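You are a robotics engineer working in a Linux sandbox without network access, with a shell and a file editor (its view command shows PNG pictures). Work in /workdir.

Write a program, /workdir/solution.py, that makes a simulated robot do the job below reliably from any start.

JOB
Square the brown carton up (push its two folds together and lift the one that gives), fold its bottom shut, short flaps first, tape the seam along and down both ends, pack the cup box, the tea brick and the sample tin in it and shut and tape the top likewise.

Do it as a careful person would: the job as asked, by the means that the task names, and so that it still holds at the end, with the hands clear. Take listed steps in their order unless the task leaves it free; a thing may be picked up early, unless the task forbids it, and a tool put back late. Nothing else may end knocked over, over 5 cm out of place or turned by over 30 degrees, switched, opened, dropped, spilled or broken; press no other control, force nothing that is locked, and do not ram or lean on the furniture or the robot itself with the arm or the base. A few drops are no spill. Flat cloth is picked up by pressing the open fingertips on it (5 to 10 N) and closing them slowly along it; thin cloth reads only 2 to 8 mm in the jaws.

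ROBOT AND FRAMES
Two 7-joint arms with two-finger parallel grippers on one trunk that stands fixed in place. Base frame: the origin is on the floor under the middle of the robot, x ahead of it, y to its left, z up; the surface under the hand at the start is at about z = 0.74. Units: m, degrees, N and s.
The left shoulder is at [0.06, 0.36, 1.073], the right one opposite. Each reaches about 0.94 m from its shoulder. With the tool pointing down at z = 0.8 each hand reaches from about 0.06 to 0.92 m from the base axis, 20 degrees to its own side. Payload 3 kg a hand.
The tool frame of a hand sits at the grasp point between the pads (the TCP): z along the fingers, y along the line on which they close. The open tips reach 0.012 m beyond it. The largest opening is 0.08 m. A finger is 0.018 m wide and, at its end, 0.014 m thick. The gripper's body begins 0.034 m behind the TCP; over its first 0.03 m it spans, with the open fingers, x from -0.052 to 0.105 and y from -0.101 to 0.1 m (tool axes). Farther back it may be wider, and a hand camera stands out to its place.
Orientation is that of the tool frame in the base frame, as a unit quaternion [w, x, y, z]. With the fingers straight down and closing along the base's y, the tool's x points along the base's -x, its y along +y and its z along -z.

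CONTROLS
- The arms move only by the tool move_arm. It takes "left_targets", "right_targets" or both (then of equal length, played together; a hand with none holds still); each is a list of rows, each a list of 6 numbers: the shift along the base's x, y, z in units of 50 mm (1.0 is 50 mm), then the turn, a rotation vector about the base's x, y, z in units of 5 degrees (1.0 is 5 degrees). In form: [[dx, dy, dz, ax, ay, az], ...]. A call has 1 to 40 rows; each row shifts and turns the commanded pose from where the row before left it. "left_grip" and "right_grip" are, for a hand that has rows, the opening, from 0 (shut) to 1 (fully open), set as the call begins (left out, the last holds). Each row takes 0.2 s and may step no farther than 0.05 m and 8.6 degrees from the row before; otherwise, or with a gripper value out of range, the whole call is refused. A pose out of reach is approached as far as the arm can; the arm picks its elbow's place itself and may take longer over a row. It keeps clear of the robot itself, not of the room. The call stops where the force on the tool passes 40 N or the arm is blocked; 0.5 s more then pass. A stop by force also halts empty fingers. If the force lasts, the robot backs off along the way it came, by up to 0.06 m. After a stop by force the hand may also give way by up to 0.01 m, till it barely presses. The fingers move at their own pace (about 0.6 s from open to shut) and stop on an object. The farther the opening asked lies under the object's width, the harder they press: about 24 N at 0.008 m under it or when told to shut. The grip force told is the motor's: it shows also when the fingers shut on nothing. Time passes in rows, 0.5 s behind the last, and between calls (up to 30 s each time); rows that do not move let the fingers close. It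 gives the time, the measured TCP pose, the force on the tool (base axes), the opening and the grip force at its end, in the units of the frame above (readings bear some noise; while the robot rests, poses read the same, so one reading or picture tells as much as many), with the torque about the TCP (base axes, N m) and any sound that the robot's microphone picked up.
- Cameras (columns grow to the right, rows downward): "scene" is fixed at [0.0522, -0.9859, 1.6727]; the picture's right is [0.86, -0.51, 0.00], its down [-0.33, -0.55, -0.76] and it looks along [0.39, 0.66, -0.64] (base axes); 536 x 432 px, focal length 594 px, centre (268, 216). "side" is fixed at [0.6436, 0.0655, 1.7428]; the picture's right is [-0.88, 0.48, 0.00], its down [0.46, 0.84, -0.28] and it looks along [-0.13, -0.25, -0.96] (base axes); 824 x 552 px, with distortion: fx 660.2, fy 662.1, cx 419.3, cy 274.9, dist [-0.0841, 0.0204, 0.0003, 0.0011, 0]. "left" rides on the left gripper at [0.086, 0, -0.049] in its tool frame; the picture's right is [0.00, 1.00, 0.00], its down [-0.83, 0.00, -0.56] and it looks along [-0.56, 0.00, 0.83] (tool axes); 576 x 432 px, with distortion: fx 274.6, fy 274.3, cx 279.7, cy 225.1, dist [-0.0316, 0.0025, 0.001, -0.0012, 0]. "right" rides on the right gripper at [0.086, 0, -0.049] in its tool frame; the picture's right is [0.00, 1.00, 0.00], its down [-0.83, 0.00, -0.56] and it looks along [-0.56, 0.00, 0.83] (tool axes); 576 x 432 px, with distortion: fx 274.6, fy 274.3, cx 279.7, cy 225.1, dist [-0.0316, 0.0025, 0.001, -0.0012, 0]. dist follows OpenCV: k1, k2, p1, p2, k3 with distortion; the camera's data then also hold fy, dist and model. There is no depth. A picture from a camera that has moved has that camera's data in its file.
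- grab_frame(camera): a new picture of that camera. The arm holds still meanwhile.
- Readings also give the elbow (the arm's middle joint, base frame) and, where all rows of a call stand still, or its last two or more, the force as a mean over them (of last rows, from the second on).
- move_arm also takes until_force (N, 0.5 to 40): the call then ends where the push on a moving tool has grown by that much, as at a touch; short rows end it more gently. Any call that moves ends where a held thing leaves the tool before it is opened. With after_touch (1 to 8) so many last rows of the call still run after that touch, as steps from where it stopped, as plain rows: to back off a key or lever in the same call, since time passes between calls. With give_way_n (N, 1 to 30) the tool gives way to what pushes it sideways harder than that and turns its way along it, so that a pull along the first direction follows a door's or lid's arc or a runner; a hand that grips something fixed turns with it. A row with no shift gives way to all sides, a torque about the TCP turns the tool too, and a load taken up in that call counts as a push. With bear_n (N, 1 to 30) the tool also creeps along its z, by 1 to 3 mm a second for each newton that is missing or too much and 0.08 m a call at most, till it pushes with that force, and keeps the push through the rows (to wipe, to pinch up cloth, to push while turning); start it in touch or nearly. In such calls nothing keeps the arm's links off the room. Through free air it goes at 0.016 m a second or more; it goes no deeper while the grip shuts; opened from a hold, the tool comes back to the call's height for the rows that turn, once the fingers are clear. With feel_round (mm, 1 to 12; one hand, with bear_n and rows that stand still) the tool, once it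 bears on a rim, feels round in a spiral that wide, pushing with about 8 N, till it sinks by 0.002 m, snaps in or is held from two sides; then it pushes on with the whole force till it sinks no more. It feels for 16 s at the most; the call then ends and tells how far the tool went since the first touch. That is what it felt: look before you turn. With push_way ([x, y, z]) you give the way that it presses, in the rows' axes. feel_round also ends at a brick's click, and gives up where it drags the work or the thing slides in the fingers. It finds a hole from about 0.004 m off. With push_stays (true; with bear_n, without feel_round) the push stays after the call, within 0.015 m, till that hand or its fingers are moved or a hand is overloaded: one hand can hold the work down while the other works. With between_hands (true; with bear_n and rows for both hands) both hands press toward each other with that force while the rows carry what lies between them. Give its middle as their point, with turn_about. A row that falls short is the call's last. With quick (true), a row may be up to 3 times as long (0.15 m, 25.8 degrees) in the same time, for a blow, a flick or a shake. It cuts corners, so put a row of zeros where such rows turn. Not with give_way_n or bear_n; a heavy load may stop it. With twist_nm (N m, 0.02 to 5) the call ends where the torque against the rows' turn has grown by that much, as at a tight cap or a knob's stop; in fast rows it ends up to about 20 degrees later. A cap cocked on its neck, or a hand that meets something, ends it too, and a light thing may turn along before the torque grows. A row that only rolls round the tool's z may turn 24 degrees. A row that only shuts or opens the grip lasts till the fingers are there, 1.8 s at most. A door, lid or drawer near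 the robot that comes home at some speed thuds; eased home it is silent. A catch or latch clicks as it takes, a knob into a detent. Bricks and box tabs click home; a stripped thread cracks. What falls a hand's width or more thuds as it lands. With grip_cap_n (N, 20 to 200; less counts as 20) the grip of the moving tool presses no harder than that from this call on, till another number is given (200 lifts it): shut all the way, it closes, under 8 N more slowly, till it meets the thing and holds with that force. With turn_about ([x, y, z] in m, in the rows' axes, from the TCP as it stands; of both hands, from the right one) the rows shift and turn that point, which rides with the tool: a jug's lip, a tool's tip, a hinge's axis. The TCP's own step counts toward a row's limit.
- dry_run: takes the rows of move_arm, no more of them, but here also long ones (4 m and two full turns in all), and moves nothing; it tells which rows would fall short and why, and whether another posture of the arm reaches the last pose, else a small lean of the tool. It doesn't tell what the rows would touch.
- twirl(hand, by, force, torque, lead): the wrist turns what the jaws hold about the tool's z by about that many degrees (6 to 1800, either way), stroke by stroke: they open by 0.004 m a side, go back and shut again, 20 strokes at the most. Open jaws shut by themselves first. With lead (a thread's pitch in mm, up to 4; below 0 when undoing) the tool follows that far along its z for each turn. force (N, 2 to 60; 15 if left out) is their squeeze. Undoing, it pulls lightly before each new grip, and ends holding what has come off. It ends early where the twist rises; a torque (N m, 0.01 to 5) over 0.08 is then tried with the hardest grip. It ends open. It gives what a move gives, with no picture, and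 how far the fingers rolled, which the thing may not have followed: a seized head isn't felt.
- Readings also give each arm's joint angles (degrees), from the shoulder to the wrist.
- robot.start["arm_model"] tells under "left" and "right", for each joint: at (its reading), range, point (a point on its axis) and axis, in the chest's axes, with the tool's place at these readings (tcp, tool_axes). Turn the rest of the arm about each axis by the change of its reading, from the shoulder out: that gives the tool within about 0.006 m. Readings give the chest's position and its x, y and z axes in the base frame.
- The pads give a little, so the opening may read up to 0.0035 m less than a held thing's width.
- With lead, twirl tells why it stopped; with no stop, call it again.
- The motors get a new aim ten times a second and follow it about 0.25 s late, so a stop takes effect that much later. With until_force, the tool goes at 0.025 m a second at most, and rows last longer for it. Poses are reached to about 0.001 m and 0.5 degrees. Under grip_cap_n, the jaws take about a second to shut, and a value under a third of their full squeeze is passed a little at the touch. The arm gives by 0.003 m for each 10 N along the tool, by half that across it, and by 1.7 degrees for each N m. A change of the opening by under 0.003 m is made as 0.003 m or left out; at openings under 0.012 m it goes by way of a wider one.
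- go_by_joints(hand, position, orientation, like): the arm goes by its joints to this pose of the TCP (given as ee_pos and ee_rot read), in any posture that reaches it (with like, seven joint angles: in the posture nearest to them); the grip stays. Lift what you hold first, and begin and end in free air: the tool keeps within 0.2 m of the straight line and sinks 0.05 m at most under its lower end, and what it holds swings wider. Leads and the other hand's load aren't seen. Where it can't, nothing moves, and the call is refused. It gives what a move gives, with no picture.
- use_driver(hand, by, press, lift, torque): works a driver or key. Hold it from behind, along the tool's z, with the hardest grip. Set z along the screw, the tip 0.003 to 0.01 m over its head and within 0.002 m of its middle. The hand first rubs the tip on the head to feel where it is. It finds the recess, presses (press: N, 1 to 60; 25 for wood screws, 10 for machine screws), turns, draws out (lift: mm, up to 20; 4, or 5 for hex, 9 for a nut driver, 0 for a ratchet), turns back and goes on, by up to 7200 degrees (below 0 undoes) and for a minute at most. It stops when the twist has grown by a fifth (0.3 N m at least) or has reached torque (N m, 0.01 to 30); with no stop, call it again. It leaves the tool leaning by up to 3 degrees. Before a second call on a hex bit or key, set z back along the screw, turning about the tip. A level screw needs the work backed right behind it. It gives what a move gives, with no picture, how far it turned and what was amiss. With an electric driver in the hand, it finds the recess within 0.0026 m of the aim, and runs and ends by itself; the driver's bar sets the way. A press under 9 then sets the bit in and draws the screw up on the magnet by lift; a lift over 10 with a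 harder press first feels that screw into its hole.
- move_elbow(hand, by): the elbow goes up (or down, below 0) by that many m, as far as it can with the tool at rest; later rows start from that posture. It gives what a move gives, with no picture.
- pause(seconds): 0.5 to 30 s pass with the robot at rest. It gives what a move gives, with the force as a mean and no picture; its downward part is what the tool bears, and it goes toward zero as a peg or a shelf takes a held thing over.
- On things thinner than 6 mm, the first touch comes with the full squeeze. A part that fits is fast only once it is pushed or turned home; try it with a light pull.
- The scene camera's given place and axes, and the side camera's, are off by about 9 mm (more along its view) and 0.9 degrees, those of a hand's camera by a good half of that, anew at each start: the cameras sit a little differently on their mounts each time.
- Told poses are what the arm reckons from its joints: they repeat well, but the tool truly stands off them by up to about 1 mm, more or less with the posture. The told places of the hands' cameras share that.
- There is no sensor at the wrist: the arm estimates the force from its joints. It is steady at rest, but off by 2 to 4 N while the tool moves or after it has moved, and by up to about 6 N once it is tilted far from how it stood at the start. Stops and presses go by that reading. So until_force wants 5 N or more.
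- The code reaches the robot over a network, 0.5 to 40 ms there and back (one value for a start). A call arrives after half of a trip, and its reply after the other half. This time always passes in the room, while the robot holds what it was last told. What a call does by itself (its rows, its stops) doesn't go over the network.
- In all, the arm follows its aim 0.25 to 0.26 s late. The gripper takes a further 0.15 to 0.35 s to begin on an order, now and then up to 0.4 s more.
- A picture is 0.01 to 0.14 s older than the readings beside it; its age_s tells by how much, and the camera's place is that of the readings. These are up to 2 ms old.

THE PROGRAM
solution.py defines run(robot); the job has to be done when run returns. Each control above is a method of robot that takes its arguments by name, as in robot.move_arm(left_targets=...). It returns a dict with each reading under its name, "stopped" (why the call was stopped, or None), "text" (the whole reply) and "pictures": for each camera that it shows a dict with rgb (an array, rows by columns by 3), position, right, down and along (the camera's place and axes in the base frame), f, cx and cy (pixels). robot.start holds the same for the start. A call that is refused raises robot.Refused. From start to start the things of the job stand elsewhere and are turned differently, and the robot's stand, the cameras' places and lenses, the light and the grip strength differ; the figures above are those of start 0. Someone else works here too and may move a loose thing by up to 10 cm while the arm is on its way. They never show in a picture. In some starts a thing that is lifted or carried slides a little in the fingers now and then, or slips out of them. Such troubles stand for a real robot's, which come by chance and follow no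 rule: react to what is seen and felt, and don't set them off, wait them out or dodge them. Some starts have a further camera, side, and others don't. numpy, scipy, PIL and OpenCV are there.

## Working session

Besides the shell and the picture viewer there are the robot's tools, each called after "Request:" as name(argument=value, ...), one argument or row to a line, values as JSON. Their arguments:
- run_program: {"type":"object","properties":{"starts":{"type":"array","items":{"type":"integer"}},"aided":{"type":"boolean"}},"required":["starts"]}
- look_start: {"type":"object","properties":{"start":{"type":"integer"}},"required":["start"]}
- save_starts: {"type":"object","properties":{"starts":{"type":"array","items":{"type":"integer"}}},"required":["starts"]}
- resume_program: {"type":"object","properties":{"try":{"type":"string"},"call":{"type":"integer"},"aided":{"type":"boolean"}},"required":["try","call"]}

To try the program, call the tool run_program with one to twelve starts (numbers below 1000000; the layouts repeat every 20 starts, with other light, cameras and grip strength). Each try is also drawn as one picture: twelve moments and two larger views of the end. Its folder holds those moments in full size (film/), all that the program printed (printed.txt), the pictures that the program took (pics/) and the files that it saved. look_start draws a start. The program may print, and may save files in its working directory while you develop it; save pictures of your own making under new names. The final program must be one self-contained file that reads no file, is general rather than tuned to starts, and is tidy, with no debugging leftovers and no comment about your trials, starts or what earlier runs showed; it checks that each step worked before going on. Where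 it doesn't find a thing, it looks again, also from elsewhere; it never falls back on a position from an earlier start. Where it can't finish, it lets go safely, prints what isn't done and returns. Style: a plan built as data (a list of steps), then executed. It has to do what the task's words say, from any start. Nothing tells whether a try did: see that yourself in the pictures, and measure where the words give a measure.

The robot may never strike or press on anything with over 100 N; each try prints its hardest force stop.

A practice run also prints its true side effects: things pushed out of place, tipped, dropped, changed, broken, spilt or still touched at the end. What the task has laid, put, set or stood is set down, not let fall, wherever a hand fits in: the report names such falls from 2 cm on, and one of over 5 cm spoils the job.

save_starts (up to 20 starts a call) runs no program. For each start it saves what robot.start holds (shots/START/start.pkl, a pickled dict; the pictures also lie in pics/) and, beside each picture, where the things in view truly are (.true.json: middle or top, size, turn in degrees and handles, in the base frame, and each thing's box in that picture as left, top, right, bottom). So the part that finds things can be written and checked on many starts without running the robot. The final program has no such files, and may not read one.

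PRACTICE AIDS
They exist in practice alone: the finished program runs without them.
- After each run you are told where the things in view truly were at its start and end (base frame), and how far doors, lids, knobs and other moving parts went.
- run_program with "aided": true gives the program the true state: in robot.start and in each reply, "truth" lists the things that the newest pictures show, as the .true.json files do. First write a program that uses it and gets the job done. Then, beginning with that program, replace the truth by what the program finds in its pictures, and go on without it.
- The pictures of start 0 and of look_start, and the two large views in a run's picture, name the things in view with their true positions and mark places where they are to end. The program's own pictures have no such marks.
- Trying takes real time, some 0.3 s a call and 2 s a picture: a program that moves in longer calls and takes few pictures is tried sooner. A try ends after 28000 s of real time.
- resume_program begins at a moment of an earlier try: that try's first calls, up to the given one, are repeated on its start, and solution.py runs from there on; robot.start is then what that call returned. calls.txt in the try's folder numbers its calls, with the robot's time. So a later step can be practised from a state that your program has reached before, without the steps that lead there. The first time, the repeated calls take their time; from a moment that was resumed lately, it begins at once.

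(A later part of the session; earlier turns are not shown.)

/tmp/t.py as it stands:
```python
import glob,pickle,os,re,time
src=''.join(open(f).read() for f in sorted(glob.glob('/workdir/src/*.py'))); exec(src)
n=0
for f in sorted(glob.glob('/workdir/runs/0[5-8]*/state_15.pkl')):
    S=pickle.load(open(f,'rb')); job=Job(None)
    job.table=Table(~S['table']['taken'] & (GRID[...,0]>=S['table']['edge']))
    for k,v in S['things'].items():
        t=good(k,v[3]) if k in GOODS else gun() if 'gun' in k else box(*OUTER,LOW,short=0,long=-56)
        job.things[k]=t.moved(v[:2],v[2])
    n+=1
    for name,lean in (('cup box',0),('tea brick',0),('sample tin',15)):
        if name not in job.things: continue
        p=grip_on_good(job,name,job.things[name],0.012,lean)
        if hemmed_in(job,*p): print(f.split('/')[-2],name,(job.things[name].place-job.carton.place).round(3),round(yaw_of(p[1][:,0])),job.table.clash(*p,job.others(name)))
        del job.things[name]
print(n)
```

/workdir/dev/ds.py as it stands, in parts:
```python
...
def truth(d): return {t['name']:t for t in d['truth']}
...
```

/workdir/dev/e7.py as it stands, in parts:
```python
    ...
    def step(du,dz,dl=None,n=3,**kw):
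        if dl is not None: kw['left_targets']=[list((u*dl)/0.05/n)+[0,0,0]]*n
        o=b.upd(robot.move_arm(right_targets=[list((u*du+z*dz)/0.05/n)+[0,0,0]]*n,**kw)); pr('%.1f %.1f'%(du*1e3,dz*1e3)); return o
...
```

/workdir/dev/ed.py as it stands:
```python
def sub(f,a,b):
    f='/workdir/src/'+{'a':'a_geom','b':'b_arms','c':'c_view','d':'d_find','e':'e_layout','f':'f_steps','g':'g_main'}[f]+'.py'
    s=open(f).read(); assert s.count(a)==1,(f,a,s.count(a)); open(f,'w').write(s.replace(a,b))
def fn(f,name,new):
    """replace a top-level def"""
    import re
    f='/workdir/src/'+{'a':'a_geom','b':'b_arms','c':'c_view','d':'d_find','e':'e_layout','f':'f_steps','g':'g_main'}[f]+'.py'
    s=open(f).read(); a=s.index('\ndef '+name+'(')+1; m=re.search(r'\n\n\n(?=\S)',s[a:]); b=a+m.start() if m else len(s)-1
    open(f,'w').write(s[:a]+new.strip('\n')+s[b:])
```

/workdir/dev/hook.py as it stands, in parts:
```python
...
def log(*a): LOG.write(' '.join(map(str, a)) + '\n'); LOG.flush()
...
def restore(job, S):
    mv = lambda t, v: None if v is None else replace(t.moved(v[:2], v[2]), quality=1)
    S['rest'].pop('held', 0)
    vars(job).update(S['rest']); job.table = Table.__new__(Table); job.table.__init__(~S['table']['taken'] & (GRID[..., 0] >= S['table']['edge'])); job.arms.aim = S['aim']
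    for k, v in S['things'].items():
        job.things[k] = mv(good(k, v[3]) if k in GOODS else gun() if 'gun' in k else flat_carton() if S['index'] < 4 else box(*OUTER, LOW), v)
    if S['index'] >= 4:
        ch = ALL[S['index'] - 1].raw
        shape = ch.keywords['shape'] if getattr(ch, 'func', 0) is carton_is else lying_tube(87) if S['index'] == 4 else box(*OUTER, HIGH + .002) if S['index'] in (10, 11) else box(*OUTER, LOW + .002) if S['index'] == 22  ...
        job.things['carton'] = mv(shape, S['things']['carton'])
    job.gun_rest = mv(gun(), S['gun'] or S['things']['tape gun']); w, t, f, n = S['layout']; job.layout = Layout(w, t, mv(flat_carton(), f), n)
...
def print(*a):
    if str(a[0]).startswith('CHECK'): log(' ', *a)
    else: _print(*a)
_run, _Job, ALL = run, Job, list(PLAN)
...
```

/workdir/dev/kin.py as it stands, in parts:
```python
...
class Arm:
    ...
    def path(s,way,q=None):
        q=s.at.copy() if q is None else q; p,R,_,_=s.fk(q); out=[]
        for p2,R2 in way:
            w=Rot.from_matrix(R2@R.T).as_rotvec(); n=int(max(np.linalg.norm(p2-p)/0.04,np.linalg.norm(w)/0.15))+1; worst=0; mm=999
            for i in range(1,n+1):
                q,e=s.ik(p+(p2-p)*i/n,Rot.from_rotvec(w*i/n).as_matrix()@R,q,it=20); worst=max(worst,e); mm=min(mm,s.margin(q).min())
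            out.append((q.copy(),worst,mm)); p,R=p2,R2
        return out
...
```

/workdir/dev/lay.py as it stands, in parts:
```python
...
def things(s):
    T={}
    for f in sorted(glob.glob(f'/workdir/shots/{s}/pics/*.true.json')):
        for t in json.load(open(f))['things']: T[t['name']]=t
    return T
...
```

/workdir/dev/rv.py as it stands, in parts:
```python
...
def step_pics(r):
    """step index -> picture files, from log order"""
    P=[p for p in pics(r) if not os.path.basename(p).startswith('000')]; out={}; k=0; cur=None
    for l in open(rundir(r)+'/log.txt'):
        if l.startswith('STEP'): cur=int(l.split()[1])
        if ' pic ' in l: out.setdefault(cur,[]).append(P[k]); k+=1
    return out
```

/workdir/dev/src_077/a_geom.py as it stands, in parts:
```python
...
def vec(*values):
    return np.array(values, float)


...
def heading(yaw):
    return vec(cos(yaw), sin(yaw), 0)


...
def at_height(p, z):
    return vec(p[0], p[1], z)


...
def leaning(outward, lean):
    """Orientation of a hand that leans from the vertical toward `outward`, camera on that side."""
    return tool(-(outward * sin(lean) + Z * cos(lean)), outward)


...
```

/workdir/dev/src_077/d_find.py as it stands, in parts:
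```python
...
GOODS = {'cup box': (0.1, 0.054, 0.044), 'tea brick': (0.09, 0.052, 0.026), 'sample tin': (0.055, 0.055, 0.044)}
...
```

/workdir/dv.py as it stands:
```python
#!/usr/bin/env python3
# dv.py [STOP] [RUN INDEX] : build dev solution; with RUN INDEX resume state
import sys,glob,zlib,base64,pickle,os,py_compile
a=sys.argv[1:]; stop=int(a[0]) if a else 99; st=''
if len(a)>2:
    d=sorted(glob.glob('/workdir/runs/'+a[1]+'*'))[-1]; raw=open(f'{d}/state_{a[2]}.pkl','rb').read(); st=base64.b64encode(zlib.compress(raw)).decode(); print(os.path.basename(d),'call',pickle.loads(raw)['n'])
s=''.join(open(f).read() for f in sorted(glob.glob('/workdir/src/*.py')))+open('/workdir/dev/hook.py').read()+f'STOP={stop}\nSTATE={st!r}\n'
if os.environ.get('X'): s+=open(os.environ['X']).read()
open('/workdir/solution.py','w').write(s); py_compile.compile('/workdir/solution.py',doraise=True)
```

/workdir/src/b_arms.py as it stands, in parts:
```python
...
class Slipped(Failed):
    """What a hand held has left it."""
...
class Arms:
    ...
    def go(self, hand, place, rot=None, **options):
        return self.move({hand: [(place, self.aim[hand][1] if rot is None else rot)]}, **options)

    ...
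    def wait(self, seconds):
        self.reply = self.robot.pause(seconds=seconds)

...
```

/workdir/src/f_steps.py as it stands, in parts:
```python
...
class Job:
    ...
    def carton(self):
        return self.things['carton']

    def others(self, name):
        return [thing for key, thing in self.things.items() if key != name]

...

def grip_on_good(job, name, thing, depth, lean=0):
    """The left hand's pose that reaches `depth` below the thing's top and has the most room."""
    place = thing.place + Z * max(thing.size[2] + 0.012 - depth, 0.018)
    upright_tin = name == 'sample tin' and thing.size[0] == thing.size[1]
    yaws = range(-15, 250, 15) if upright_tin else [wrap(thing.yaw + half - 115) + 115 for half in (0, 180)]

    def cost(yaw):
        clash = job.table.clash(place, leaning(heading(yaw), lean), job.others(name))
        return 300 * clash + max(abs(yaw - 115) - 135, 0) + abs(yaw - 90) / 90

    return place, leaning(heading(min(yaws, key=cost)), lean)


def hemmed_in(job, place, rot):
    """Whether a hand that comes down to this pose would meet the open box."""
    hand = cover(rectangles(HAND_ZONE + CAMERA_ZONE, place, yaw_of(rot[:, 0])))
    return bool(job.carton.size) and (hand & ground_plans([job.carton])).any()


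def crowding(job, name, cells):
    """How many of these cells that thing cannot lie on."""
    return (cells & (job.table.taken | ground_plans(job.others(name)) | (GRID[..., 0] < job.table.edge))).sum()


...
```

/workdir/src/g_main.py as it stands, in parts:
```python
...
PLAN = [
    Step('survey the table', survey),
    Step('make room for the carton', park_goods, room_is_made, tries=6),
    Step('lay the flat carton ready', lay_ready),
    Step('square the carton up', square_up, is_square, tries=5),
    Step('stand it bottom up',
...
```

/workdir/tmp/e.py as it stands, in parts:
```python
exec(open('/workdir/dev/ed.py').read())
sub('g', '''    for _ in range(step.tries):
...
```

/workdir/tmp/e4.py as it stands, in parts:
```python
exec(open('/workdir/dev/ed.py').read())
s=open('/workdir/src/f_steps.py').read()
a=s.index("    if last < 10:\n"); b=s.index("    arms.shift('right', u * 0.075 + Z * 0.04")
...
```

```bash
cd /workdir && python3 - <<'E'
exec(open('/workdir/dev/ed.py').read())
s=open('src/f_steps.py').read()
a=s.index('def hemmed_in'); b=s.index('def crowding')
h=s[a:b]; s=s[:a]+s[b:]
s=s.replace('def grip_on_good',h+'def grip_on_good')
open('src/f_steps.py','w').write(s)
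sub('f','''        clash = job.table.clash(place, leaning(heading(yaw), lean), job.others(name))
        return 300 * clash + max(abs(yaw - 115) - 135, 0) + abs(yaw - 90) / 90
''','''        rot = leaning(heading(yaw), lean)
        clash = job.table.clash(place, rot, job.others(name)) + 0.005 * hemmed_in(job, place, rot)
        return 300 * clash + max(abs(yaw - 115) - 135, 0) + abs(yaw - 90) / 90
''')
E
python3 /tmp/t.py
sed -i "s/if S\['index'\] == 22/if S['index'] == 23/; s/if S\['index'\] == 19 else/if S['index'] == 20 else/" dev/hook.py
cat > dev/x_gdrop.py <<'E'
# lets go of each of the goods once, somewhere on its way to the box
SHARES=globals().get('SHARES',(0.2,0.75))
_take=take_good; _done=set()
def take_good(job,name,depth,lean=0):
    _take(job,name,depth,lean)
    if not job.carton.size or name in _done or name not in globals().get('WHICH',GOODS): return
    _done.add(name); arms=job.arms
    rng=np.random.default_rng(int(job.gun_rest.x*1e6)+len(_done))
    s=rng.uniform(*SHARES); way=[st.action.__closure__ for st in ALL][0]
    along,cam={'cup box':(0.019,180),'tea brick':(0,140),'sample tin':(-0.046,0)}[name]
    arms.go('left',at_height(arms.aim['left'][0],0.965),step=0.025)
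    B=arms.aim['left']; A=at_height(job.carton.place+heading(job.carton.yaw)*along,0.965),leaning(heading(job.carton.yaw+cam),lean)
    mix=lambda s:(B[0]+(A[0]-B[0])*s,Rotation.from_rotvec(Rotation.from_matrix(A[1]@B[1].T).as_rotvec()*s).as_matrix()@B[1])
    arms.go('left',*mix(max(s-.12,0.01)),step=0.025); arms.load=None
    log('  CHECK drop',name,'%.2f'%s,mix(s)[0]-job.carton.place)
    with suppress(Failed): arms.go('left',*mix(min(s+.12,1)),grip=0.08,step=.02)
    arms.wait(1)
    raise Slipped(name)
_search=search
def search(job,name,variants):
    try: _search(job,name,variants)
    finally:
        t=job.things.get(name); tr=job.arms.robot.truth.get(name)
        if t and tr: log('  SEE search',name,'%.3f %.3f yaw %.0f q%.2f'%(t.x,t.y,t.yaw,t.quality),t.size,'true',(tr['centre'],tr['yaw'],tr['tilt']),'call',job.arms.robot.n)
_slide=slide
def slide(job,goal,*a): log('  CHECK slide',goal-job.layout.work); _slide(job,goal,*a)
_ip=is_packed
def _note(step):
    chk=step.check
    def c(job):
        r=chk(job); T=job.arms.robot.truth
        log('  CHECK goods',r,{n:(np.round((vec(*T[n]['centre'])-job.carton.place)*1000).astype(int).tolist(),T[n]['yaw'],T[n]['tilt']) for n in GOODS if n in T}); return r
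    step.check=c
for _k in (15,16,17): _note(PLAN[_k])
E
X=dev/x_gdrop.py ./dv.py
```

```text
52
```

Request:
run_program(
  starts=[40,41,42,43,44,45,46,47],
  aided=true,
)

```text
start 40: the program ran to its end; ended at 978 s after 439 calls; force stops 0; side effects: none; picture: runs/085_start40/film.png
truly, at the start (base frame, m): brown carton middle [0.513, -0.225, 0.742], turned -171.0 degrees; cup box middle [0.471, 0.122, 0.762], turned -135.0 degrees; brown carton inside top [0.504, -0.177, 0.813], turned -171.0 degrees; tea brick middle [0.636, 0.083, 0.753], turned 57.0 degrees; sample tin middle [0.515, -0.01, 0.762], turned -36.0 degrees; leaflet middle [0.804, 0.23, 0.873], turned -90.0 degrees; brown carton left top flap middle [0.557, -0.307, 0.748], turned to 0.0 degrees (shut 90.0, open 0.0); leaflet middle [0.804, -0.325, 0.873], turned -90.0 degrees; brown carton front top flap middle [0.528, -0.316, 0.742], turned to 0.0 degrees (shut 90.0, open 0.0); brown carton left wall middle [0.542, -0.221, 0.748], turned to 2.0 degrees (shut 90.0, open 0.0); celadon strainer middle [0.555, 0.295, 0.752], turned 90.0 degrees; small caddy middle [0.473, 0.265, 0.765], turned 90.0 degrees; bamboo scoop middle [0.623, 0.34, 0.747], turned -90.0 degrees; red tape gun middle [0.454, -0.548, 0.769], turned 5.0 degrees; brown carton back top flap middle [0.39, -0.338, 0.751], turned to 0.0 degrees (shut 90.0, open 0.0); brown carton left bottom flap middle [0.528, -0.134, 0.748], turned to 0.0 degrees (shut 90.0, open 0.0)
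truly, at the end (base frame, m): brown carton middle [0.518, -0.097, 0.866], turned 28.0 degrees; cup box middle [0.403, 0.164, 0.762], turned 180.0 degrees; brown carton inside top [0.484, -0.034, 0.916], turned 28.0 degrees; tea brick middle [0.632, 0.165, 0.753], turned -180.0 degrees; sample tin middle [0.549, 0.218, 0.762], turned -35.0 degrees; brown carton right bottom flap middle [0.545, 0.001, 0.918], turned to 90.2 degrees (shut 90.0, open 0.0); brown carton left bottom flap middle [0.429, -0.065, 0.918], turned to 90.4 degrees (shut 90.0, open 0.0); brown carton back bottom flap middle [0.473, 0.001, 0.922], turned to 90.3 degrees (shut 90.0, open 0.0); brown carton front bottom flap middle [0.501, -0.065, 0.922], turned to 90.3 degrees (shut 90.0, open 0.0); brown carton right wall middle [0.577, 0.016, 0.866], turned to 87.2 degrees (shut 90.0, open 0.0); brown carton left wall middle [0.397, -0.08, 0.866], turned to 87.2 degrees (shut 90.0, open 0.0); brown carton back wall middle [0.456, 0.033, 0.866], turned to 92.8 degrees (shut 90.0, open 0.0); brown carton right top flap middle [0.577, 0.016, 0.779], turned to -0.0 degrees (shut 90.0, open 0.0); brown carton left top flap middle [0.397, -0.08, 0.779], turned to 0.0 degrees (shut 90.0, open 0.0)
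truly, parts that move: brown carton left top flap turns from 90 (shut) to 0 (open) degrees: 0 at the start, 0 to 0 on the way, 0 at the end; brown carton front top flap turns from 90 (shut) to 0 (open) degrees: 0 at the start, 0 to 2.4 on the way, 1 at the end; brown carton left wall turns from 90 (shut) to 0 (open) degrees: 2 at the start, 2 to 135 on the way, 87.2 at the end; brown carton back top flap turns from 90 (shut) to 0 (open) degrees: 0 at the start, -1 to 2.7 on the way, -0.2 at the end; brown carton left bottom flap turns from 90 (shut) to 0 (open) degrees: 0 at the start, 0 to 150.1 on the way, 90.4 at the end; brown carton back wall turns from 90 (shut) to 0 (open) degrees: 178 at the start, 45 to 178 on the way, 92.8 at the end; brown carton back bottom flap turns from 90 (shut) to 0 (open) degrees: 0 at the start, -0.2 to 90.3 on the way, 90.3 at the end; brown carton right bottom flap turns from 90 (shut) to 0 (open) degrees: -0 at the start, -0 to 149.7 on the way, 90.2 at the end
tape the bottom: the tape gun has shifted in the fingers
Not done: tape the bottom; have the tape gun out of the way; set it straight; roll it onto its end; roll it upright; open its top wide; pack the cup box; pack the tea brick; pack the sample tin; have the box at its place; fold the short top flaps; fold the long top flaps; set it for taping the top; tape the top; have the tape gun at its place

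start 41: the program ran to its end; ended at 692 s after 385 calls; force stops 4, the hardest at 53 N; side effects: cup box was let fall 2 cm into its place; sample tin was let fall 4 cm into its place; picture: runs/085_start41/film.png
truly, at the start (base frame, m): brown carton middle [0.546, -0.034, 0.742], turned -115.0 degrees; cup box middle [0.459, 0.288, 0.762], turned 7.0 degrees; brown carton inside top [0.501, -0.013, 0.813], turned -115.0 degrees; tea brick middle [0.612, 0.247, 0.753], turned 105.0 degrees; sample tin middle [0.501, 0.175, 0.762], turned 63.0 degrees; small caddy middle [0.573, 0.415, 0.765], turned 90.0 degrees; celadon cup middle [0.495, 0.47, 0.755], turned 90.0 degrees; caddy stopper middle [0.573, 0.49, 0.751], turned 90.0 degrees; celadon strainer middle [0.655, 0.445, 0.752], turned 90.0 degrees; brown carton back wall middle [0.488, -0.161, 0.751], turned to 178.0 degrees (shut 90.0, open 0.0); brown carton back bottom flap middle [0.405, -0.123, 0.751], turned to 0.0 degrees (shut 90.0, open 0.0); clay lid rest middle [0.42, 0.425, 0.753], turned 90.0 degrees; brown carton front bottom flap middle [0.463, 0.004, 0.742], turned to 0.0 degrees (shut 90.0, open 0.0); brown carton left bottom flap middle [0.479, 0.03, 0.748], turned to 0.0 degrees (shut 90.0, open 0.0); brown carton left wall middle [0.559, -0.007, 0.748], turned to 2.0 degrees (shut 90.0, open 0.0); celadon cup middle [0.495, 0.55, 0.755], turned 90.0 degrees
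truly, at the end (base frame, m): brown carton middle [0.501, -0.112, 0.797], turned 173.0 degrees; cup box middle [0.545, -0.048, 0.774], turned -6.0 degrees; brown carton inside top [0.51, -0.04, 0.748], turned 173.0 degrees; tea brick middle [0.557, -0.047, 0.814], turned 114.0 degrees; sample tin middle [0.447, -0.038, 0.769], turned -51.0 degrees; brown carton back top flap middle [0.517, 0.036, 0.888], turned to -8.4 degrees (shut 90.0, open 0.0); brown carton front top flap middle [0.501, -0.119, 0.888], turned to -11.1 degrees (shut 90.0, open 0.0); brown carton left top flap middle [0.579, -0.049, 0.867], turned to 60.3 degrees (shut 90.0, open 0.0); brown carton right top flap middle [0.442, -0.032, 0.859], turned to 73.5 degrees (shut 90.0, open 0.0); brown carton back wall middle [0.516, 0.031, 0.797], turned to 91.0 degrees (shut 90.0, open 0.0)
truly, parts that move: brown carton back wall turns from 90 (shut) to 0 (open) degrees: 178 at the start, 45 to 178 on the way, 91 at the end; brown carton back bottom flap turns from 90 (shut) to 0 (open) degrees: 0 at the start, -1.3 to 90.3 on the way, 90 at the end; brown carton front bottom flap turns from 90 (shut) to 0 (open) degrees: 0 at the start, -0.1 to 90.3 on the way, 90 at the end; brown carton left bottom flap turns from 90 (shut) to 0 (open) degrees: 0 at the start, 0 to 149.2 on the way, 89.7 at the end; brown carton left wall turns from 90 (shut) to 0 (open) degrees: 2 at the start, 2 to 135 on the way, 89 at the end; brown carton right bottom flap turns from 90 (shut) to 0 (open) degrees: -0 at the start, -0 to 149.5 on the way, 89.7 at the end; brown carton right wall turns from 90 (shut) to 0 (open) degrees: 2 at the start, 2 to 135 on the way, 89 at the end; brown carton right top flap turns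 from 90 (shut) to 0 (open) degrees: -0 at the start, -4.4 to 136 on the way, 73.5 at the end
pack the cup box: the cup box slipped out of the fingers
pack the tea brick: the tea brick slipped out of the fingers
pack the sample tin: the sample tin slipped out of the fingers
pack the sample tin: the sample tin lies too close to the box
fold the short top flaps: stopped in row 9 (right hand): the force on the tool passed its limit at 53 N (the readings are from after the stop); the commanded pose is now the measured one
fold the long top flaps: stopped in row 18 (right hand): the force on the tool passed its limit at 40 N (the readings are from after the stop); the commanded pose is now the measured one
fold the long top flaps: stopped in row 18 (right hand): the force on the tool passed its limit at 41 N (the readings are from after the stop); the commanded pose is now the measured one
fold the long top flaps: stopped in row 18 (right hand): the force on the tool passed its limit at 40 N (the readings are from after the stop); the commanded pose is now the measured one
Not done: fold the long top flaps; set it for taping the top; tape the top; have the tape gun at its place

start 42: the program ran to its end; ended at 905 s after 479 calls; force stops 0; side effects: cup box was let fall 3 cm into its place; picture: runs/085_start42/film.png
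truly, at the start (base frame, m): brown carton middle [0.546, -0.23, 0.742], turned -164.0 degrees; cup box middle [0.606, -0.028, 0.762], turned -166.0 degrees; brown carton inside top [0.533, -0.182, 0.813], turned -164.0 degrees; tea brick middle [0.457, -0.019, 0.753], turned -98.0 degrees; sample tin middle [0.467, 0.099, 0.762], turned 72.0 degrees; brown carton left top flap middle [0.599, -0.306, 0.748], turned to 0.0 degrees (shut 90.0, open 0.0); brown carton front top flap middle [0.571, -0.317, 0.742], turned to 0.0 degrees (shut 90.0, open 0.0); leaflet middle [0.854, 0.23, 0.873], turned -90.0 degrees; brown carton back top flap middle [0.436, -0.355, 0.751], turned to 0.0 degrees (shut 90.0, open 0.0); brown carton left wall middle [0.575, -0.221, 0.748], turned to 2.0 degrees (shut 90.0, open 0.0); red tape gun middle [0.56, -0.545, 0.769], turned 11.0 degrees; celadon strainer middle [0.605, 0.295, 0.752], turned 90.0 degrees; small caddy middle [0.523, 0.265, 0.765], turned 90.0 degrees; brown carton back wall middle [0.411, -0.267, 0.751], turned to 178.0 degrees (shut 90.0, open 0.0); bamboo scoop middle [0.673, 0.34, 0.747], turned -90.0 degrees; leaflet middle [0.839, -0.339, 0.873], turned -88.0 degrees
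truly, at the end (base frame, m): brown carton middle [0.524, -0.095, 0.797], turned -153.0 degrees; cup box middle [0.52, -0.021, 0.769], turned 27.0 degrees; brown carton inside top [0.492, -0.031, 0.748], turned -153.0 degrees; tea brick middle [0.483, -0.036, 0.801], turned -62.0 degrees; sample tin middle [0.436, -0.061, 0.769], turned 39.0 degrees; brown carton left top flap middle [0.549, -0.003, 0.849], turned to 90.0 degrees (shut 90.0, open 0.0); brown carton right top flap middle [0.43, -0.061, 0.849], turned to 90.0 degrees (shut 90.0, open 0.0); brown carton back top flap middle [0.471, -0.001, 0.853], turned to 90.3 degrees (shut 90.0, open 0.0); brown carton front top flap middle [0.508, -0.063, 0.853], turned to 90.3 degrees (shut 90.0, open 0.0); brown carton left wall middle [0.58, 0.014, 0.797], turned to 87.7 degrees (shut 90.0, open 0.0); brown carton right wall middle [0.399, -0.078, 0.797], turned to 87.7 degrees (shut 90.0, open 0.0); brown carton back wall middle [0.455, 0.031, 0.797], turned to 92.3 degrees (shut 90.0, open 0.0); small caddy middle [0.523, 0.265, 0.765], turned 90.0 degrees; brown carton left bottom flap middle [0.549, -0.003, 0.745], turned to 89.7 degrees (shut 90.0, open 0.0); celadon strainer middle [0.605, 0.295, 0.752], turned 90.0 degrees; brown carton back bottom flap middle [0.471, -0.001, 0.742], turned to 90.0 degrees (shut 90.0, open 0.0)
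truly, parts that move: brown carton left top flap turns from 90 (shut) to 0 (open) degrees: 0 at the start, -2 to 143.9 on the way, 90 at the end; brown carton front top flap turns from 90 (shut) to 0 (open) degrees: 0 at the start, -97 to 90.3 on the way, 90.3 at the end; brown carton back top flap turns from 90 (shut) to 0 (open) degrees: 0 at the start, -97.3 to 90.3 on the way, 90.3 at the end; brown carton left wall turns from 90 (shut) to 0 (open) degrees: 2 at the start, 2 to 135 on the way, 87.7 at the end; brown carton back wall turns from 90 (shut) to 0 (open) degrees: 178 at the start, 45 to 178 on the way, 92.3 at the end; brown carton back bottom flap turns from 90 (shut) to 0 (open) degrees: 0 at the start, -0.8 to 90.4 on the way, 90 at the end; brown carton right bottom flap turns from 90 (shut) to 0 (open) degrees: -0 at the start, -0 to 149.9 on the way, 89.7 at the end; brown carton front bottom flap turns from 90 (shut) to 0 (open) degrees: 0 at the start, -0.2 to 90.4 on the way, 90 at the end
pack the cup box: the cup box slipped out of the fingers
pack the cup box: the cup box lies too close to the box
pack the tea brick: the tea brick slipped out of the fingers
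pack the sample tin: the sample tin slipped out of the fingers
All steps are done.

start 43: the program ran to its end; ended at 896 s after 489 calls; force stops 0; side effects: cup box was let fall 4 cm into its place; sample tin was let fall 4 cm into its place; picture: runs/085_start43/film.png
truly, at the start (base frame, m): brown carton middle [0.537, 0.001, 0.742], turned -110.0 degrees; cup box middle [0.384, 0.186, 0.762], turned 69.0 degrees; brown carton inside top [0.491, 0.018, 0.813], turned -110.0 degrees; tea brick middle [0.489, 0.195, 0.753], turned -63.0 degrees; sample tin middle [0.638, 0.195, 0.762], turned 50.0 degrees; small caddy middle [0.523, 0.415, 0.765], turned 90.0 degrees; celadon strainer middle [0.605, 0.445, 0.752], turned 90.0 degrees; caddy stopper middle [0.523, 0.49, 0.751], turned 90.0 degrees; celadon cup middle [0.445, 0.47, 0.755], turned 90.0 degrees; celadon pitcher middle [0.605, 0.54, 0.766], turned -90.0 degrees; bamboo scoop middle [0.673, 0.49, 0.747], turned -90.0 degrees; clay lid rest middle [0.37, 0.425, 0.753], turned 90.0 degrees; celadon cup middle [0.445, 0.55, 0.755], turned 90.0 degrees; brown carton back top flap middle [0.575, -0.162, 0.751], turned to 0.0 degrees (shut 90.0, open 0.0); brown carton back wall middle [0.489, -0.13, 0.751], turned to 178.0 degrees (shut 90.0, open 0.0); brown carton front top flap middle [0.623, -0.031, 0.742], turned to 0.0 degrees (shut 90.0, open 0.0)
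truly, at the end (base frame, m): brown carton middle [0.523, -0.086, 0.797], turned -153.0 degrees; cup box middle [0.518, -0.015, 0.769], turned -154.0 degrees; brown carton inside top [0.491, -0.022, 0.748], turned -153.0 degrees; tea brick middle [0.482, -0.03, 0.801], turned -63.0 degrees; sample tin middle [0.436, -0.055, 0.769], turned 105.0 degrees; brown carton left top flap middle [0.548, 0.005, 0.849], turned to 90.0 degrees (shut 90.0, open 0.0); brown carton right top flap middle [0.429, -0.052, 0.849], turned to 90.0 degrees (shut 90.0, open 0.0); brown carton back top flap middle [0.469, 0.007, 0.853], turned to 90.3 degrees (shut 90.0, open 0.0); brown carton front top flap middle [0.507, -0.054, 0.853], turned to 90.3 degrees (shut 90.0, open 0.0); brown carton left wall middle [0.579, 0.023, 0.797], turned to 87.5 degrees (shut 90.0, open 0.0); brown carton right wall middle [0.397, -0.069, 0.797], turned to 87.5 degrees (shut 90.0, open 0.0); brown carton back wall middle [0.453, 0.039, 0.797], turned to 92.5 degrees (shut 90.0, open 0.0); red tape gun middle [0.49, -0.321, 0.769], turned 7.0 degrees; brown carton left bottom flap middle [0.548, 0.005, 0.745], turned to 89.7 degrees (shut 90.0, open 0.0); brown carton back bottom flap middle [0.469, 0.007, 0.742], turned to 90.0 degrees (shut 90.0, open 0.0); brown carton front bottom flap middle [0.507, -0.054, 0.742], turned to 90.0 degrees (shut 90.0, open 0.0)
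truly, parts that move: brown carton back top flap turns from 90 (shut) to 0 (open) degrees: 0 at the start, -97.7 to 90.3 on the way, 90.3 at the end; brown carton back wall turns from 90 (shut) to 0 (open) degrees: 178 at the start, 45 to 178 on the way, 92.5 at the end; brown carton front top flap turns from 90 (shut) to 0 (open) degrees: 0 at the start, -97.3 to 90.3 on the way, 90.3 at the end; brown carton right bottom flap turns from 90 (shut) to 0 (open) degrees: -0 at the start, -0 to 149.3 on the way, 89.7 at the end; brown carton right wall turns from 90 (shut) to 0 (open) degrees: 2 at the start, 2 to 135 on the way, 87.5 at the end; brown carton back bottom flap turns from 90 (shut) to 0 (open) degrees: 0 at the start, -0.3 to 90.3 on the way, 90 at the end; brown carton left bottom flap turns from 90 (shut) to 0 (open) degrees: 0 at the start, 0 to 149.6 on the way, 89.7 at the end; brown carton front bottom flap turns from 90 (shut) to 0 (open) degrees: 0 at the start, -0.6 to 90.3 on the way, 90 at the end
pack the cup box: the cup box slipped out of the fingers
pack the cup box: the cup box lies too close to the box
pack the tea brick: the tea brick slipped out of the fingers
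pack the sample tin: the sample tin slipped out of the fingers
pack the sample tin: the sample tin lies too close to the box
All steps are done.

start 44: the program ran to its end; ended at 942 s after 500 calls; force stops 0; side effects: cup box was let fall 4 cm into its place; sample tin was let fall 4 cm into its place; picture: runs/085_start44/film.png
truly, at the start (base frame, m): brown carton middle [0.436, -0.173, 0.742], turned -62.0 degrees; cup box middle [0.354, 0.088, 0.762], turned -161.0 degrees; brown carton inside top [0.392, -0.196, 0.813], turned -62.0 degrees; tea brick middle [0.478, 0.023, 0.753], turned 61.0 degrees; sample tin middle [0.589, 0.126, 0.762], turned 29.0 degrees; brown carton back wall middle [0.501, -0.296, 0.751], turned to 178.0 degrees (shut 90.0, open 0.0); brown carton back bottom flap middle [0.421, -0.339, 0.751], turned to 0.0 degrees (shut 90.0, open 0.0); brown carton back top flap middle [0.582, -0.253, 0.751], turned to 0.0 degrees (shut 90.0, open 0.0); red tape gun middle [0.521, -0.528, 0.769], turned 16.0 degrees; brown carton front bottom flap middle [0.355, -0.216, 0.742], turned to 0.0 degrees (shut 90.0, open 0.0); brown carton left wall middle [0.421, -0.146, 0.748], turned to 2.0 degrees (shut 90.0, open 0.0); brown carton front top flap middle [0.516, -0.13, 0.742], turned to 0.0 degrees (shut 90.0, open 0.0); brown carton left bottom flap middle [0.344, -0.187, 0.748], turned to 0.0 degrees (shut 90.0, open 0.0); brown carton left top flap middle [0.499, -0.105, 0.748], turned to 0.0 degrees (shut 90.0, open 0.0); small caddy middle [0.523, 0.265, 0.765], turned 90.0 degrees; celadon strainer middle [0.605, 0.295, 0.752], turned 90.0 degrees
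truly, at the end (base frame, m): brown carton middle [0.525, -0.096, 0.797], turned -153.0 degrees; cup box middle [0.519, -0.017, 0.769], turned 31.0 degrees; brown carton inside top [0.492, -0.032, 0.748], turned -153.0 degrees; tea brick middle [0.483, -0.034, 0.801], turned 121.0 degrees; sample tin middle [0.439, -0.062, 0.769], turned 49.0 degrees; brown carton left top flap middle [0.55, -0.004, 0.849], turned to 90.0 degrees (shut 90.0, open 0.0); brown carton right top flap middle [0.43, -0.061, 0.849], turned to 90.0 degrees (shut 90.0, open 0.0); brown carton back top flap middle [0.471, -0.002, 0.853], turned to 90.3 degrees (shut 90.0, open 0.0); brown carton front top flap middle [0.509, -0.064, 0.853], turned to 90.3 degrees (shut 90.0, open 0.0); brown carton left wall middle [0.581, 0.013, 0.797], turned to 87.6 degrees (shut 90.0, open 0.0); brown carton right wall middle [0.399, -0.078, 0.797], turned to 87.6 degrees (shut 90.0, open 0.0); brown carton back wall middle [0.455, 0.03, 0.797], turned to 92.4 degrees (shut 90.0, open 0.0); small caddy middle [0.523, 0.265, 0.765], turned 90.0 degrees; brown carton left bottom flap middle [0.55, -0.004, 0.745], turned to 89.7 degrees (shut 90.0, open 0.0); celadon strainer middle [0.605, 0.295, 0.752], turned 90.0 degrees; brown carton back bottom flap middle [0.471, -0.002, 0.742], turned to 90.0 degrees (shut 90.0, open 0.0)
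truly, parts that move: brown carton back wall turns from 90 (shut) to 0 (open) degrees: 178 at the start, 45 to 178 on the way, 92.4 at the end; brown carton back bottom flap turns from 90 (shut) to 0 (open) degrees: 0 at the start, 0 to 90.4 on the way, 90 at the end; brown carton back top flap turns from 90 (shut) to 0 (open) degrees: 0 at the start, -97 to 90.3 on the way, 90.3 at the end; brown carton front bottom flap turns from 90 (shut) to 0 (open) degrees: 0 at the start, 0 to 90.4 on the way, 90 at the end; brown carton left wall turns from 90 (shut) to 0 (open) degrees: 2 at the start, 2 to 135 on the way, 87.6 at the end; brown carton front top flap turns from 90 (shut) to 0 (open) degrees: 0 at the start, -96.8 to 90.3 on the way, 90.3 at the end; brown carton left bottom flap turns from 90 (shut) to 0 (open) degrees: 0 at the start, 0 to 149.5 on the way, 89.7 at the end; brown carton left top flap turns from 90 (shut) to 0 (open) degrees: 0 at the start, -1.8 to 143.9 on the way, 90 at the end
pack the cup box: the cup box slipped out of the fingers
pack the cup box: the cup box lies too close to the box
pack the tea brick: the tea brick slipped out of the fingers
pack the sample tin: the sample tin slipped out of the fingers
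pack the sample tin: the sample tin lies too close to the box
All steps are done.

start 45: the program ran to its end; ended at 795 s after 441 calls; force stops 3, the hardest at 51 N; side effects: cup box was let fall 4 cm into its place; sample tin was let fall 3 cm into its place; picture: runs/085_start45/film.png
truly, at the start (base frame, m): brown carton middle [0.433, 0.02, 0.742], turned -72.0 degrees; cup box middle [0.403, 0.327, 0.762], turned -169.0 degrees; brown carton inside top [0.386, 0.005, 0.813], turned -72.0 degrees; tea brick middle [0.498, 0.201, 0.753], turned -138.0 degrees; sample tin middle [0.643, 0.142, 0.762], turned -63.0 degrees; small caddy middle [0.473, 0.415, 0.765], turned 90.0 degrees; celadon strainer middle [0.555, 0.445, 0.752], turned 90.0 degrees; caddy stopper middle [0.473, 0.49, 0.751], turned 90.0 degrees; celadon pitcher middle [0.555, 0.54, 0.766], turned -90.0 degrees; brown carton back wall middle [0.476, -0.113, 0.751], turned to 178.0 degrees (shut 90.0, open 0.0); brown carton back bottom flap middle [0.389, -0.141, 0.751], turned to 0.0 degrees (shut 90.0, open 0.0); brown carton left wall middle [0.424, 0.049, 0.748], turned to 2.0 degrees (shut 90.0, open 0.0); brown carton left bottom flap middle [0.341, 0.022, 0.748], turned to 0.0 degrees (shut 90.0, open 0.0); brown carton front bottom flap middle [0.346, -0.008, 0.742], turned to 0.0 degrees (shut 90.0, open 0.0); bamboo scoop middle [0.623, 0.49, 0.747], turned -90.0 degrees; celadon cup middle [0.395, 0.47, 0.755], turned 90.0 degrees
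truly, at the end (base frame, m): brown carton middle [0.476, -0.04, 0.797], turned 174.0 degrees; cup box middle [0.51, 0.029, 0.769], turned 176.0 degrees; brown carton inside top [0.483, 0.031, 0.748], turned 174.0 degrees; tea brick middle [0.474, 0.034, 0.801], turned -94.0 degrees; sample tin middle [0.423, 0.034, 0.774], turned -3.0 degrees; brown carton back top flap middle [0.486, 0.109, 0.888], turned to -9.0 degrees (shut 90.0, open 0.0); brown carton front top flap middle [0.476, -0.036, 0.889], turned to 6.1 degrees (shut 90.0, open 0.0); brown carton left top flap middle [0.546, 0.024, 0.851], turned to 86.9 degrees (shut 90.0, open 0.0); brown carton right top flap middle [0.414, 0.039, 0.855], turned to 80.4 degrees (shut 90.0, open 0.0); brown carton back wall middle [0.485, 0.103, 0.797], turned to 92.0 degrees (shut 90.0, open 0.0); brown carton left wall middle [0.582, 0.022, 0.797], turned to 88.0 degrees (shut 90.0, open 0.0)
truly, parts that move: brown carton back wall turns from 90 (shut) to 0 (open) degrees: 178 at the start, 45 to 178 on the way, 92 at the end; brown carton back bottom flap turns from 90 (shut) to 0 (open) degrees: 0 at the start, 0 to 90.4 on the way, 90 at the end; brown carton left wall turns from 90 (shut) to 0 (open) degrees: 2 at the start, 2 to 135 on the way, 88 at the end; brown carton left bottom flap turns from 90 (shut) to 0 (open) degrees: 0 at the start, 0 to 149.7 on the way, 89.7 at the end; brown carton front bottom flap turns from 90 (shut) to 0 (open) degrees: 0 at the start, 0 to 90.3 on the way, 90 at the end; brown carton right bottom flap turns from 90 (shut) to 0 (open) degrees: -0 at the start, -0 to 149.5 on the way, 89.7 at the end; brown carton right wall turns from 90 (shut) to 0 (open) degrees: 2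 at the start, 2 to 135 on the way, 88 at the end; brown carton left top flap turns from 90 (shut) to 0 (open) degrees: 0 at the start, -2.3 to 144 on the way, 86.9 at the end
pack the cup box: the cup box slipped out of the fingers
pack the tea brick: the tea brick slipped out of the fingers
pack the tea brick: the tea brick lies too close to the box
pack the sample tin: the sample tin slipped out of the fingers
fold the long top flaps: stopped in row 4 (left hand): the force on the tool passed its limit at 51 N (the readings are from after the stop); the commanded pose is now the measured one
fold the long top flaps: stopped in row 3 (left hand): the force on the tool passed its limit at 50 N (the readings are from after the stop); the commanded pose is now the measured one
fold the long top flaps: stopped in row 4 (left hand): the force on the tool passed its limit at 51 N (the readings are from after the stop); the commanded pose is now the measured one
Not done: fold the long top flaps; set it for taping the top; tape the top; have the tape gun at its place

start 46: the program ran to its end; ended at 810 s after 462 calls; force stops 0; side effects: tea brick was dropped, not set down; cup box was let fall 4 cm into its place; tea brick was let fall 17 cm into its place; picture: runs/085_start46/film.png
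truly, at the start (base frame, m): brown carton middle [0.387, -0.196, 0.742], turned -69.0 degrees; cup box middle [0.391, 0.145, 0.762], turned -85.0 degrees; brown carton inside top [0.341, -0.214, 0.813], turned -69.0 degrees; tea brick middle [0.484, 0.025, 0.753], turned 131.0 degrees; sample tin middle [0.585, 0.166, 0.762], turned -101.0 degrees; brown carton back top flap middle [0.523, -0.293, 0.751], turned to 0.0 degrees (shut 90.0, open 0.0); brown carton back wall middle [0.437, -0.327, 0.751], turned to 178.0 degrees (shut 90.0, open 0.0); brown carton right wall middle [0.448, -0.355, 0.744], turned to 2.0 degrees (shut 90.0, open 0.0); leaflet middle [0.75, -0.264, 0.873], turned -95.0 degrees; red tape gun middle [0.457, -0.536, 0.769], turned 1.0 degrees; brown carton back bottom flap middle [0.352, -0.36, 0.751], turned to 0.0 degrees (shut 90.0, open 0.0); brown carton right bottom flap middle [0.367, -0.386, 0.744], turned to -0.0 degrees (shut 90.0, open 0.0); brown carton front top flap middle [0.472, -0.163, 0.742], turned to 0.0 degrees (shut 90.0, open 0.0); brown carton left top flap middle [0.457, -0.136, 0.748], turned to 0.0 degrees (shut 90.0, open 0.0); small caddy middle [0.473, 0.265, 0.765], turned 90.0 degrees; brown carton left wall middle [0.376, -0.168, 0.748], turned to 2.0 degrees (shut 90.0, open 0.0)
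truly, at the end (base frame, m): brown carton middle [0.46, -0.137, 0.797], turned 179.0 degrees; cup box middle [0.494, -0.073, 0.769], turned 178.0 degrees; brown carton inside top [0.462, -0.066, 0.748], turned 179.0 degrees; tea brick middle [0.621, 0.157, 0.766], turned 57.0 degrees; sample tin middle [0.56, 0.202, 0.762], turned -99.0 degrees; brown carton back top flap middle [0.458, 0.036, 0.872], turned to -57.3 degrees (shut 90.0, open 0.0); brown carton front top flap middle [0.46, -0.167, 0.873], turned to -55.9 degrees (shut 90.0, open 0.0); brown carton left top flap middle [0.562, -0.068, 0.885], turned to -1.5 degrees (shut 90.0, open 0.0); brown carton right top flap middle [0.356, -0.063, 0.885], turned to -1.5 degrees (shut 90.0, open 0.0); brown carton back wall middle [0.457, 0.006, 0.797], turned to 92.8 degrees (shut 90.0, open 0.0)
truly, parts that move: brown carton back top flap turns from 90 (shut) to 0 (open) degrees: 0 at the start, -99.2 to 1.8 on the way, -57.3 at the end; brown carton back wall turns from 90 (shut) to 0 (open) degrees: 178 at the start, 45 to 178 on the way, 92.8 at the end; brown carton right wall turns from 90 (shut) to 0 (open) degrees: 2 at the start, 2 to 135 on the way, 87.2 at the end; brown carton back bottom flap turns from 90 (shut) to 0 (open) degrees: 0 at the start, 0 to 90.4 on the way, 90 at the end; brown carton right bottom flap turns from 90 (shut) to 0 (open) degrees: -0 at the start, -0 to 149.6 on the way, 89.7 at the end; brown carton front top flap turns from 90 (shut) to 0 (open) degrees: 0 at the start, -96.9 to 2.2 on the way, -55.9 at the end; brown carton left top flap turns from 90 (shut) to 0 (open) degrees: 0 at the start, -1.9 to 1.1 on the way, -1.5 at the end; brown carton left wall turns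 from 90 (shut) to 0 (open) degrees: 2 at the start, 2 to 135 on the way, 87.2 at the end
pack the cup box: the cup box slipped out of the fingers
pack the tea brick: the tea brick slipped out of the fingers
pack the tea brick: the hand does not get deep enough into the box
pack the tea brick: the hand does not get deep enough into the box
pack the tea brick: the hand does not get deep enough into the box
pack the tea brick: the hand does not get deep enough into the box
pack the tea brick: the hand does not get deep enough into the box
pack the tea brick: the hand does not get deep enough into the box
pack the tea brick: the hand does not get deep enough into the box
Not done: pack the tea brick; pack the sample tin; have the box at its place; fold the short top flaps; fold the long top flaps; set it for taping the top; tape the top; have the tape gun at its place

start 47: the program ran to its end; ended at 656 s after 369 calls; force stops 2, the hardest at 43 N; side effects: none; picture: runs/085_start47/film.png
truly, at the start (base frame, m): brown carton middle [0.553, -0.133, 0.742], turned -88.0 degrees; cup box middle [0.451, 0.045, 0.762], turned 121.0 degrees; brown carton inside top [0.504, -0.135, 0.813], turned -88.0 degrees; tea brick middle [0.56, 0.068, 0.753], turned -93.0 degrees; sample tin middle [0.645, 0.033, 0.762], turned -83.0 degrees; brown carton back wall middle [0.558, -0.273, 0.751], turned to 178.0 degrees (shut 90.0, open 0.0); brown carton back top flap middle [0.65, -0.27, 0.751], turned to 0.0 degrees (shut 90.0, open 0.0); brown carton back bottom flap middle [0.467, -0.276, 0.751], turned to 0.0 degrees (shut 90.0, open 0.0); red tape gun middle [0.553, -0.468, 0.769], turned 6.0 degrees; brown carton left wall middle [0.552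, -0.103, 0.748], turned to 2.0 degrees (shut 90.0, open 0.0); brown carton front top flap middle [0.645, -0.13, 0.742], turned to 0.0 degrees (shut 90.0, open 0.0); brown carton front bottom flap middle [0.462, -0.136, 0.742], turned to 0.0 degrees (shut 90.0, open 0.0); brown carton left top flap middle [0.64, -0.1, 0.748], turned to 0.0 degrees (shut 90.0, open 0.0); small caddy middle [0.573, 0.265, 0.765], turned 90.0 degrees; brown carton left bottom flap middle [0.465, -0.106, 0.748], turned to 0.0 degrees (shut 90.0, open 0.0); celadon cup middle [0.495, 0.32, 0.755], turned 90.0 degrees
truly, at the end (base frame, m): brown carton middle [0.368, -0.496, 0.797], turned 168.0 degrees; cup box middle [0.623, -0.021, 0.79], turned 5.0 degrees; brown carton inside top [0.383, -0.426, 0.748], turned 168.0 degrees; tea brick middle [0.716, 0.185, 0.753], turned -90.0 degrees; sample tin middle [0.428, 0.209, 0.762], turned -53.0 degrees; brown carton left top flap middle [0.479, -0.447, 0.885], turned to 0.8 degrees (shut 90.0, open 0.0); brown carton back top flap middle [0.399, -0.325, 0.873], turned to -57.0 degrees (shut 90.0, open 0.0); brown carton right top flap middle [0.281, -0.404, 0.885], turned to 0.3 degrees (shut 90.0, open 0.0); brown carton front top flap middle [0.362, -0.525, 0.873], turned to -56.0 degrees (shut 90.0, open 0.0); brown carton back wall middle [0.392, -0.354, 0.798], turned to 92.7 degrees (shut 90.0, open 0.0); brown carton left wall middle [0.48, -0.447, 0.797], turned to 87.3 degrees (shut 90.0, open 0.0); brown carton right wall middle [0.281, -0.403, 0.797], turned to 87.3 degrees (shut 90.0, open 0.0)
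truly, parts that move: brown carton back wall turns from 90 (shut) to 0 (open) degrees: 178 at the start, 45 to 178 on the way, 92.7 at the end; brown carton back top flap turns from 90 (shut) to 0 (open) degrees: 0 at the start, -98.7 to 1.1 on the way, -57 at the end; brown carton back bottom flap turns from 90 (shut) to 0 (open) degrees: 0 at the start, -0.7 to 90.3 on the way, 89.9 at the end; brown carton left wall turns from 90 (shut) to 0 (open) degrees: 2 at the start, 2 to 135 on the way, 87.3 at the end; brown carton front top flap turns from 90 (shut) to 0 (open) degrees: 0 at the start, -97.7 to 2.2 on the way, -56 at the end; brown carton front bottom flap turns from 90 (shut) to 0 (open) degrees: 0 at the start, -0.1 to 90.3 on the way, 90.2 at the end; brown carton left top flap turns from 90 (shut) to 0 (open) degrees: 0 at the start, 0 to 1 on the way, 0.8 at the end; brown carton left bottom flap turns from 90 (shut) to 0 (open) degrees: 0 at the start, 0 to 149.4 on the way, 89.8 at the end
pack the cup box: the cup box slipped out of the fingers
pack the cup box: the cup box lies too close to the box
pack the cup box: stopped in row 9 (left hand): the force on the tool passed its limit at 41 N (the readings are from after the stop); the commanded pose is now the measured one
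pack the cup box: the right hand fell short of its aim
pack the cup box: the right hand fell short of its aim
pack the cup box: stopped in row 9 (left hand): the force on the tool passed its limit at 43 N (the readings are from after the stop); the commanded pose is now the measured one
pack the cup box: the right hand fell short of its aim
pack the cup box: the right hand fell short of its aim
Not done: pack the cup box; pack the tea brick; pack the sample tin; have the box at its place; fold the short top flaps; fold the long top flaps; set it for taping the top; tape the top; have the tape gun at its place
```

```bash
cd /workdir; grep -v '^   \.' runs/085_start40/log.txt | sed -n '/STEP 9/,$p' | grep -v 'locate\|SEE tape' | cut -c1-170; python3 - <<'E'
exec(open('/workdir/dev/rv.py').read())
sp=step_pics('085_start40'); print([os.path.basename(p) for p in sp[9]])
E
```

```text
STEP 9 tape the bottom call 155 t=290
  CHECK handle 21.6
  SEE carton 0.487 -0.032 27.4 q0.89 [ 2. 79. 77.] err (array([-0.5, -0.9]), np.float64(0.2)) bbf=90 fbf=90 lbf=90 rbf=90 rw=87 cpu 1.7
  CHECK tape top 69 tail 6 0 0 0 0 0 0 0 0 0 0 1
  FAILED check
STEP 9 tape the bottom call 197 t=396
  CHECK handle 22.4
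  SEE carton 0.487 -0.033 27.7 q0.90 [ 2. 80. 76.] err (array([-0.2, -0.7]), np.float64(0.1)) bbf=90 fbf=90 lbf=90 rbf=90 rw=87 cpu 1.7
  CHECK tape top 69 tail 7 0 0 0 0 0 0 0 0 0 0 0
  FAILED check
STEP 9 tape the bottom call 239 t=502
  CHECK handle 22.4
  SEE carton 0.487 -0.033 27.8 q0.89 [ 2. 80. 78.] err (array([-0.7, -0.9]), np.float64(0.1)) bbf=90 fbf=90 ftf=1 lbf=90 rbf=90 rw=87 cpu 1.4
  CHECK tape top 69 tail 8 0 0 0 0 0 1 0 0 0 1 0
  FAILED check
STEP 9 tape the bottom call 281 t=605
  CHECK handle 16.2
  FAILED the tape gun has shifted in the fingers
  SEE carton 0.487 -0.033 27.8 q0.88 [ 2. 80. 78.] err (array([-0.3, -0.8]), np.float64(-0.1)) bbf=90 fbf=90 lbf=90 rbf=90 rw=87 cpu 1.7
  CHECK tape top 68 tail 11 0 0 0 0 0 1 0 0 0 0 0
  FAILED check
STEP 9 tape the bottom call 308 t=660
  CHECK handle 22.6
  SEE carton 0.487 -0.033 27.8 q0.89 [ 2. 80. 77.] err (array([-0.2, -1.4]), np.float64(-0.3)) bbf=90 fbf=90 lbf=90 rbf=90 rw=87 cpu 1.8
  CHECK tape top 68 tail 11 0 0 0 0 0 0 0 0 0 0 0
  FAILED check
STEP 9 tape the bottom call 351 t=767
  CHECK handle 22.4
  SEE carton 0.486 -0.033 27.9 q0.88 [ 2. 80. 77.] err (array([-0.6, -1.1]), np.float64(-0.1)) bbf=90 fbf=90 lbf=90 rbf=90 rw=87 cpu 1.8
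  CHECK tape top 69 tail 13 0 0 0 0 0 0 1 0 0 0 0
  FAILED check
STEP 9 tape the bottom call 393 t=871
  CHECK handle 22.2
  SEE carton 0.486 -0.033 28.2 q0.88 [ 2. 79. 76.] err (array([-0.5, -0.6]), np.float64(0.2)) bbf=90 fbf=90 lbf=90 rbf=90 rw=87 cpu 1.8
  CHECK tape top 66 tail 3 0 0 0 0 1 0 0 0 0 0 0
  FAILED check
END call 439 978.2 bbf=90 fbf=90 lbf=90 rbf=90 rw=87
['189_right', '203_right', '230_left', '231_right', '234_left', '237_right', '250_right', '277_left', '278_right', '280_left', '283_right', '296_right', '322_left', '323_right', '325_left', '328_right', '341_right', '351_left', '352_right', '354_left', '357_right', '370_right', '397_left', '398_right', '400_left', '403_right', '415_right', '441_left', '442_right', '444_left', '447_right', '460_right', '485_left', '486_right', '488_left']
```

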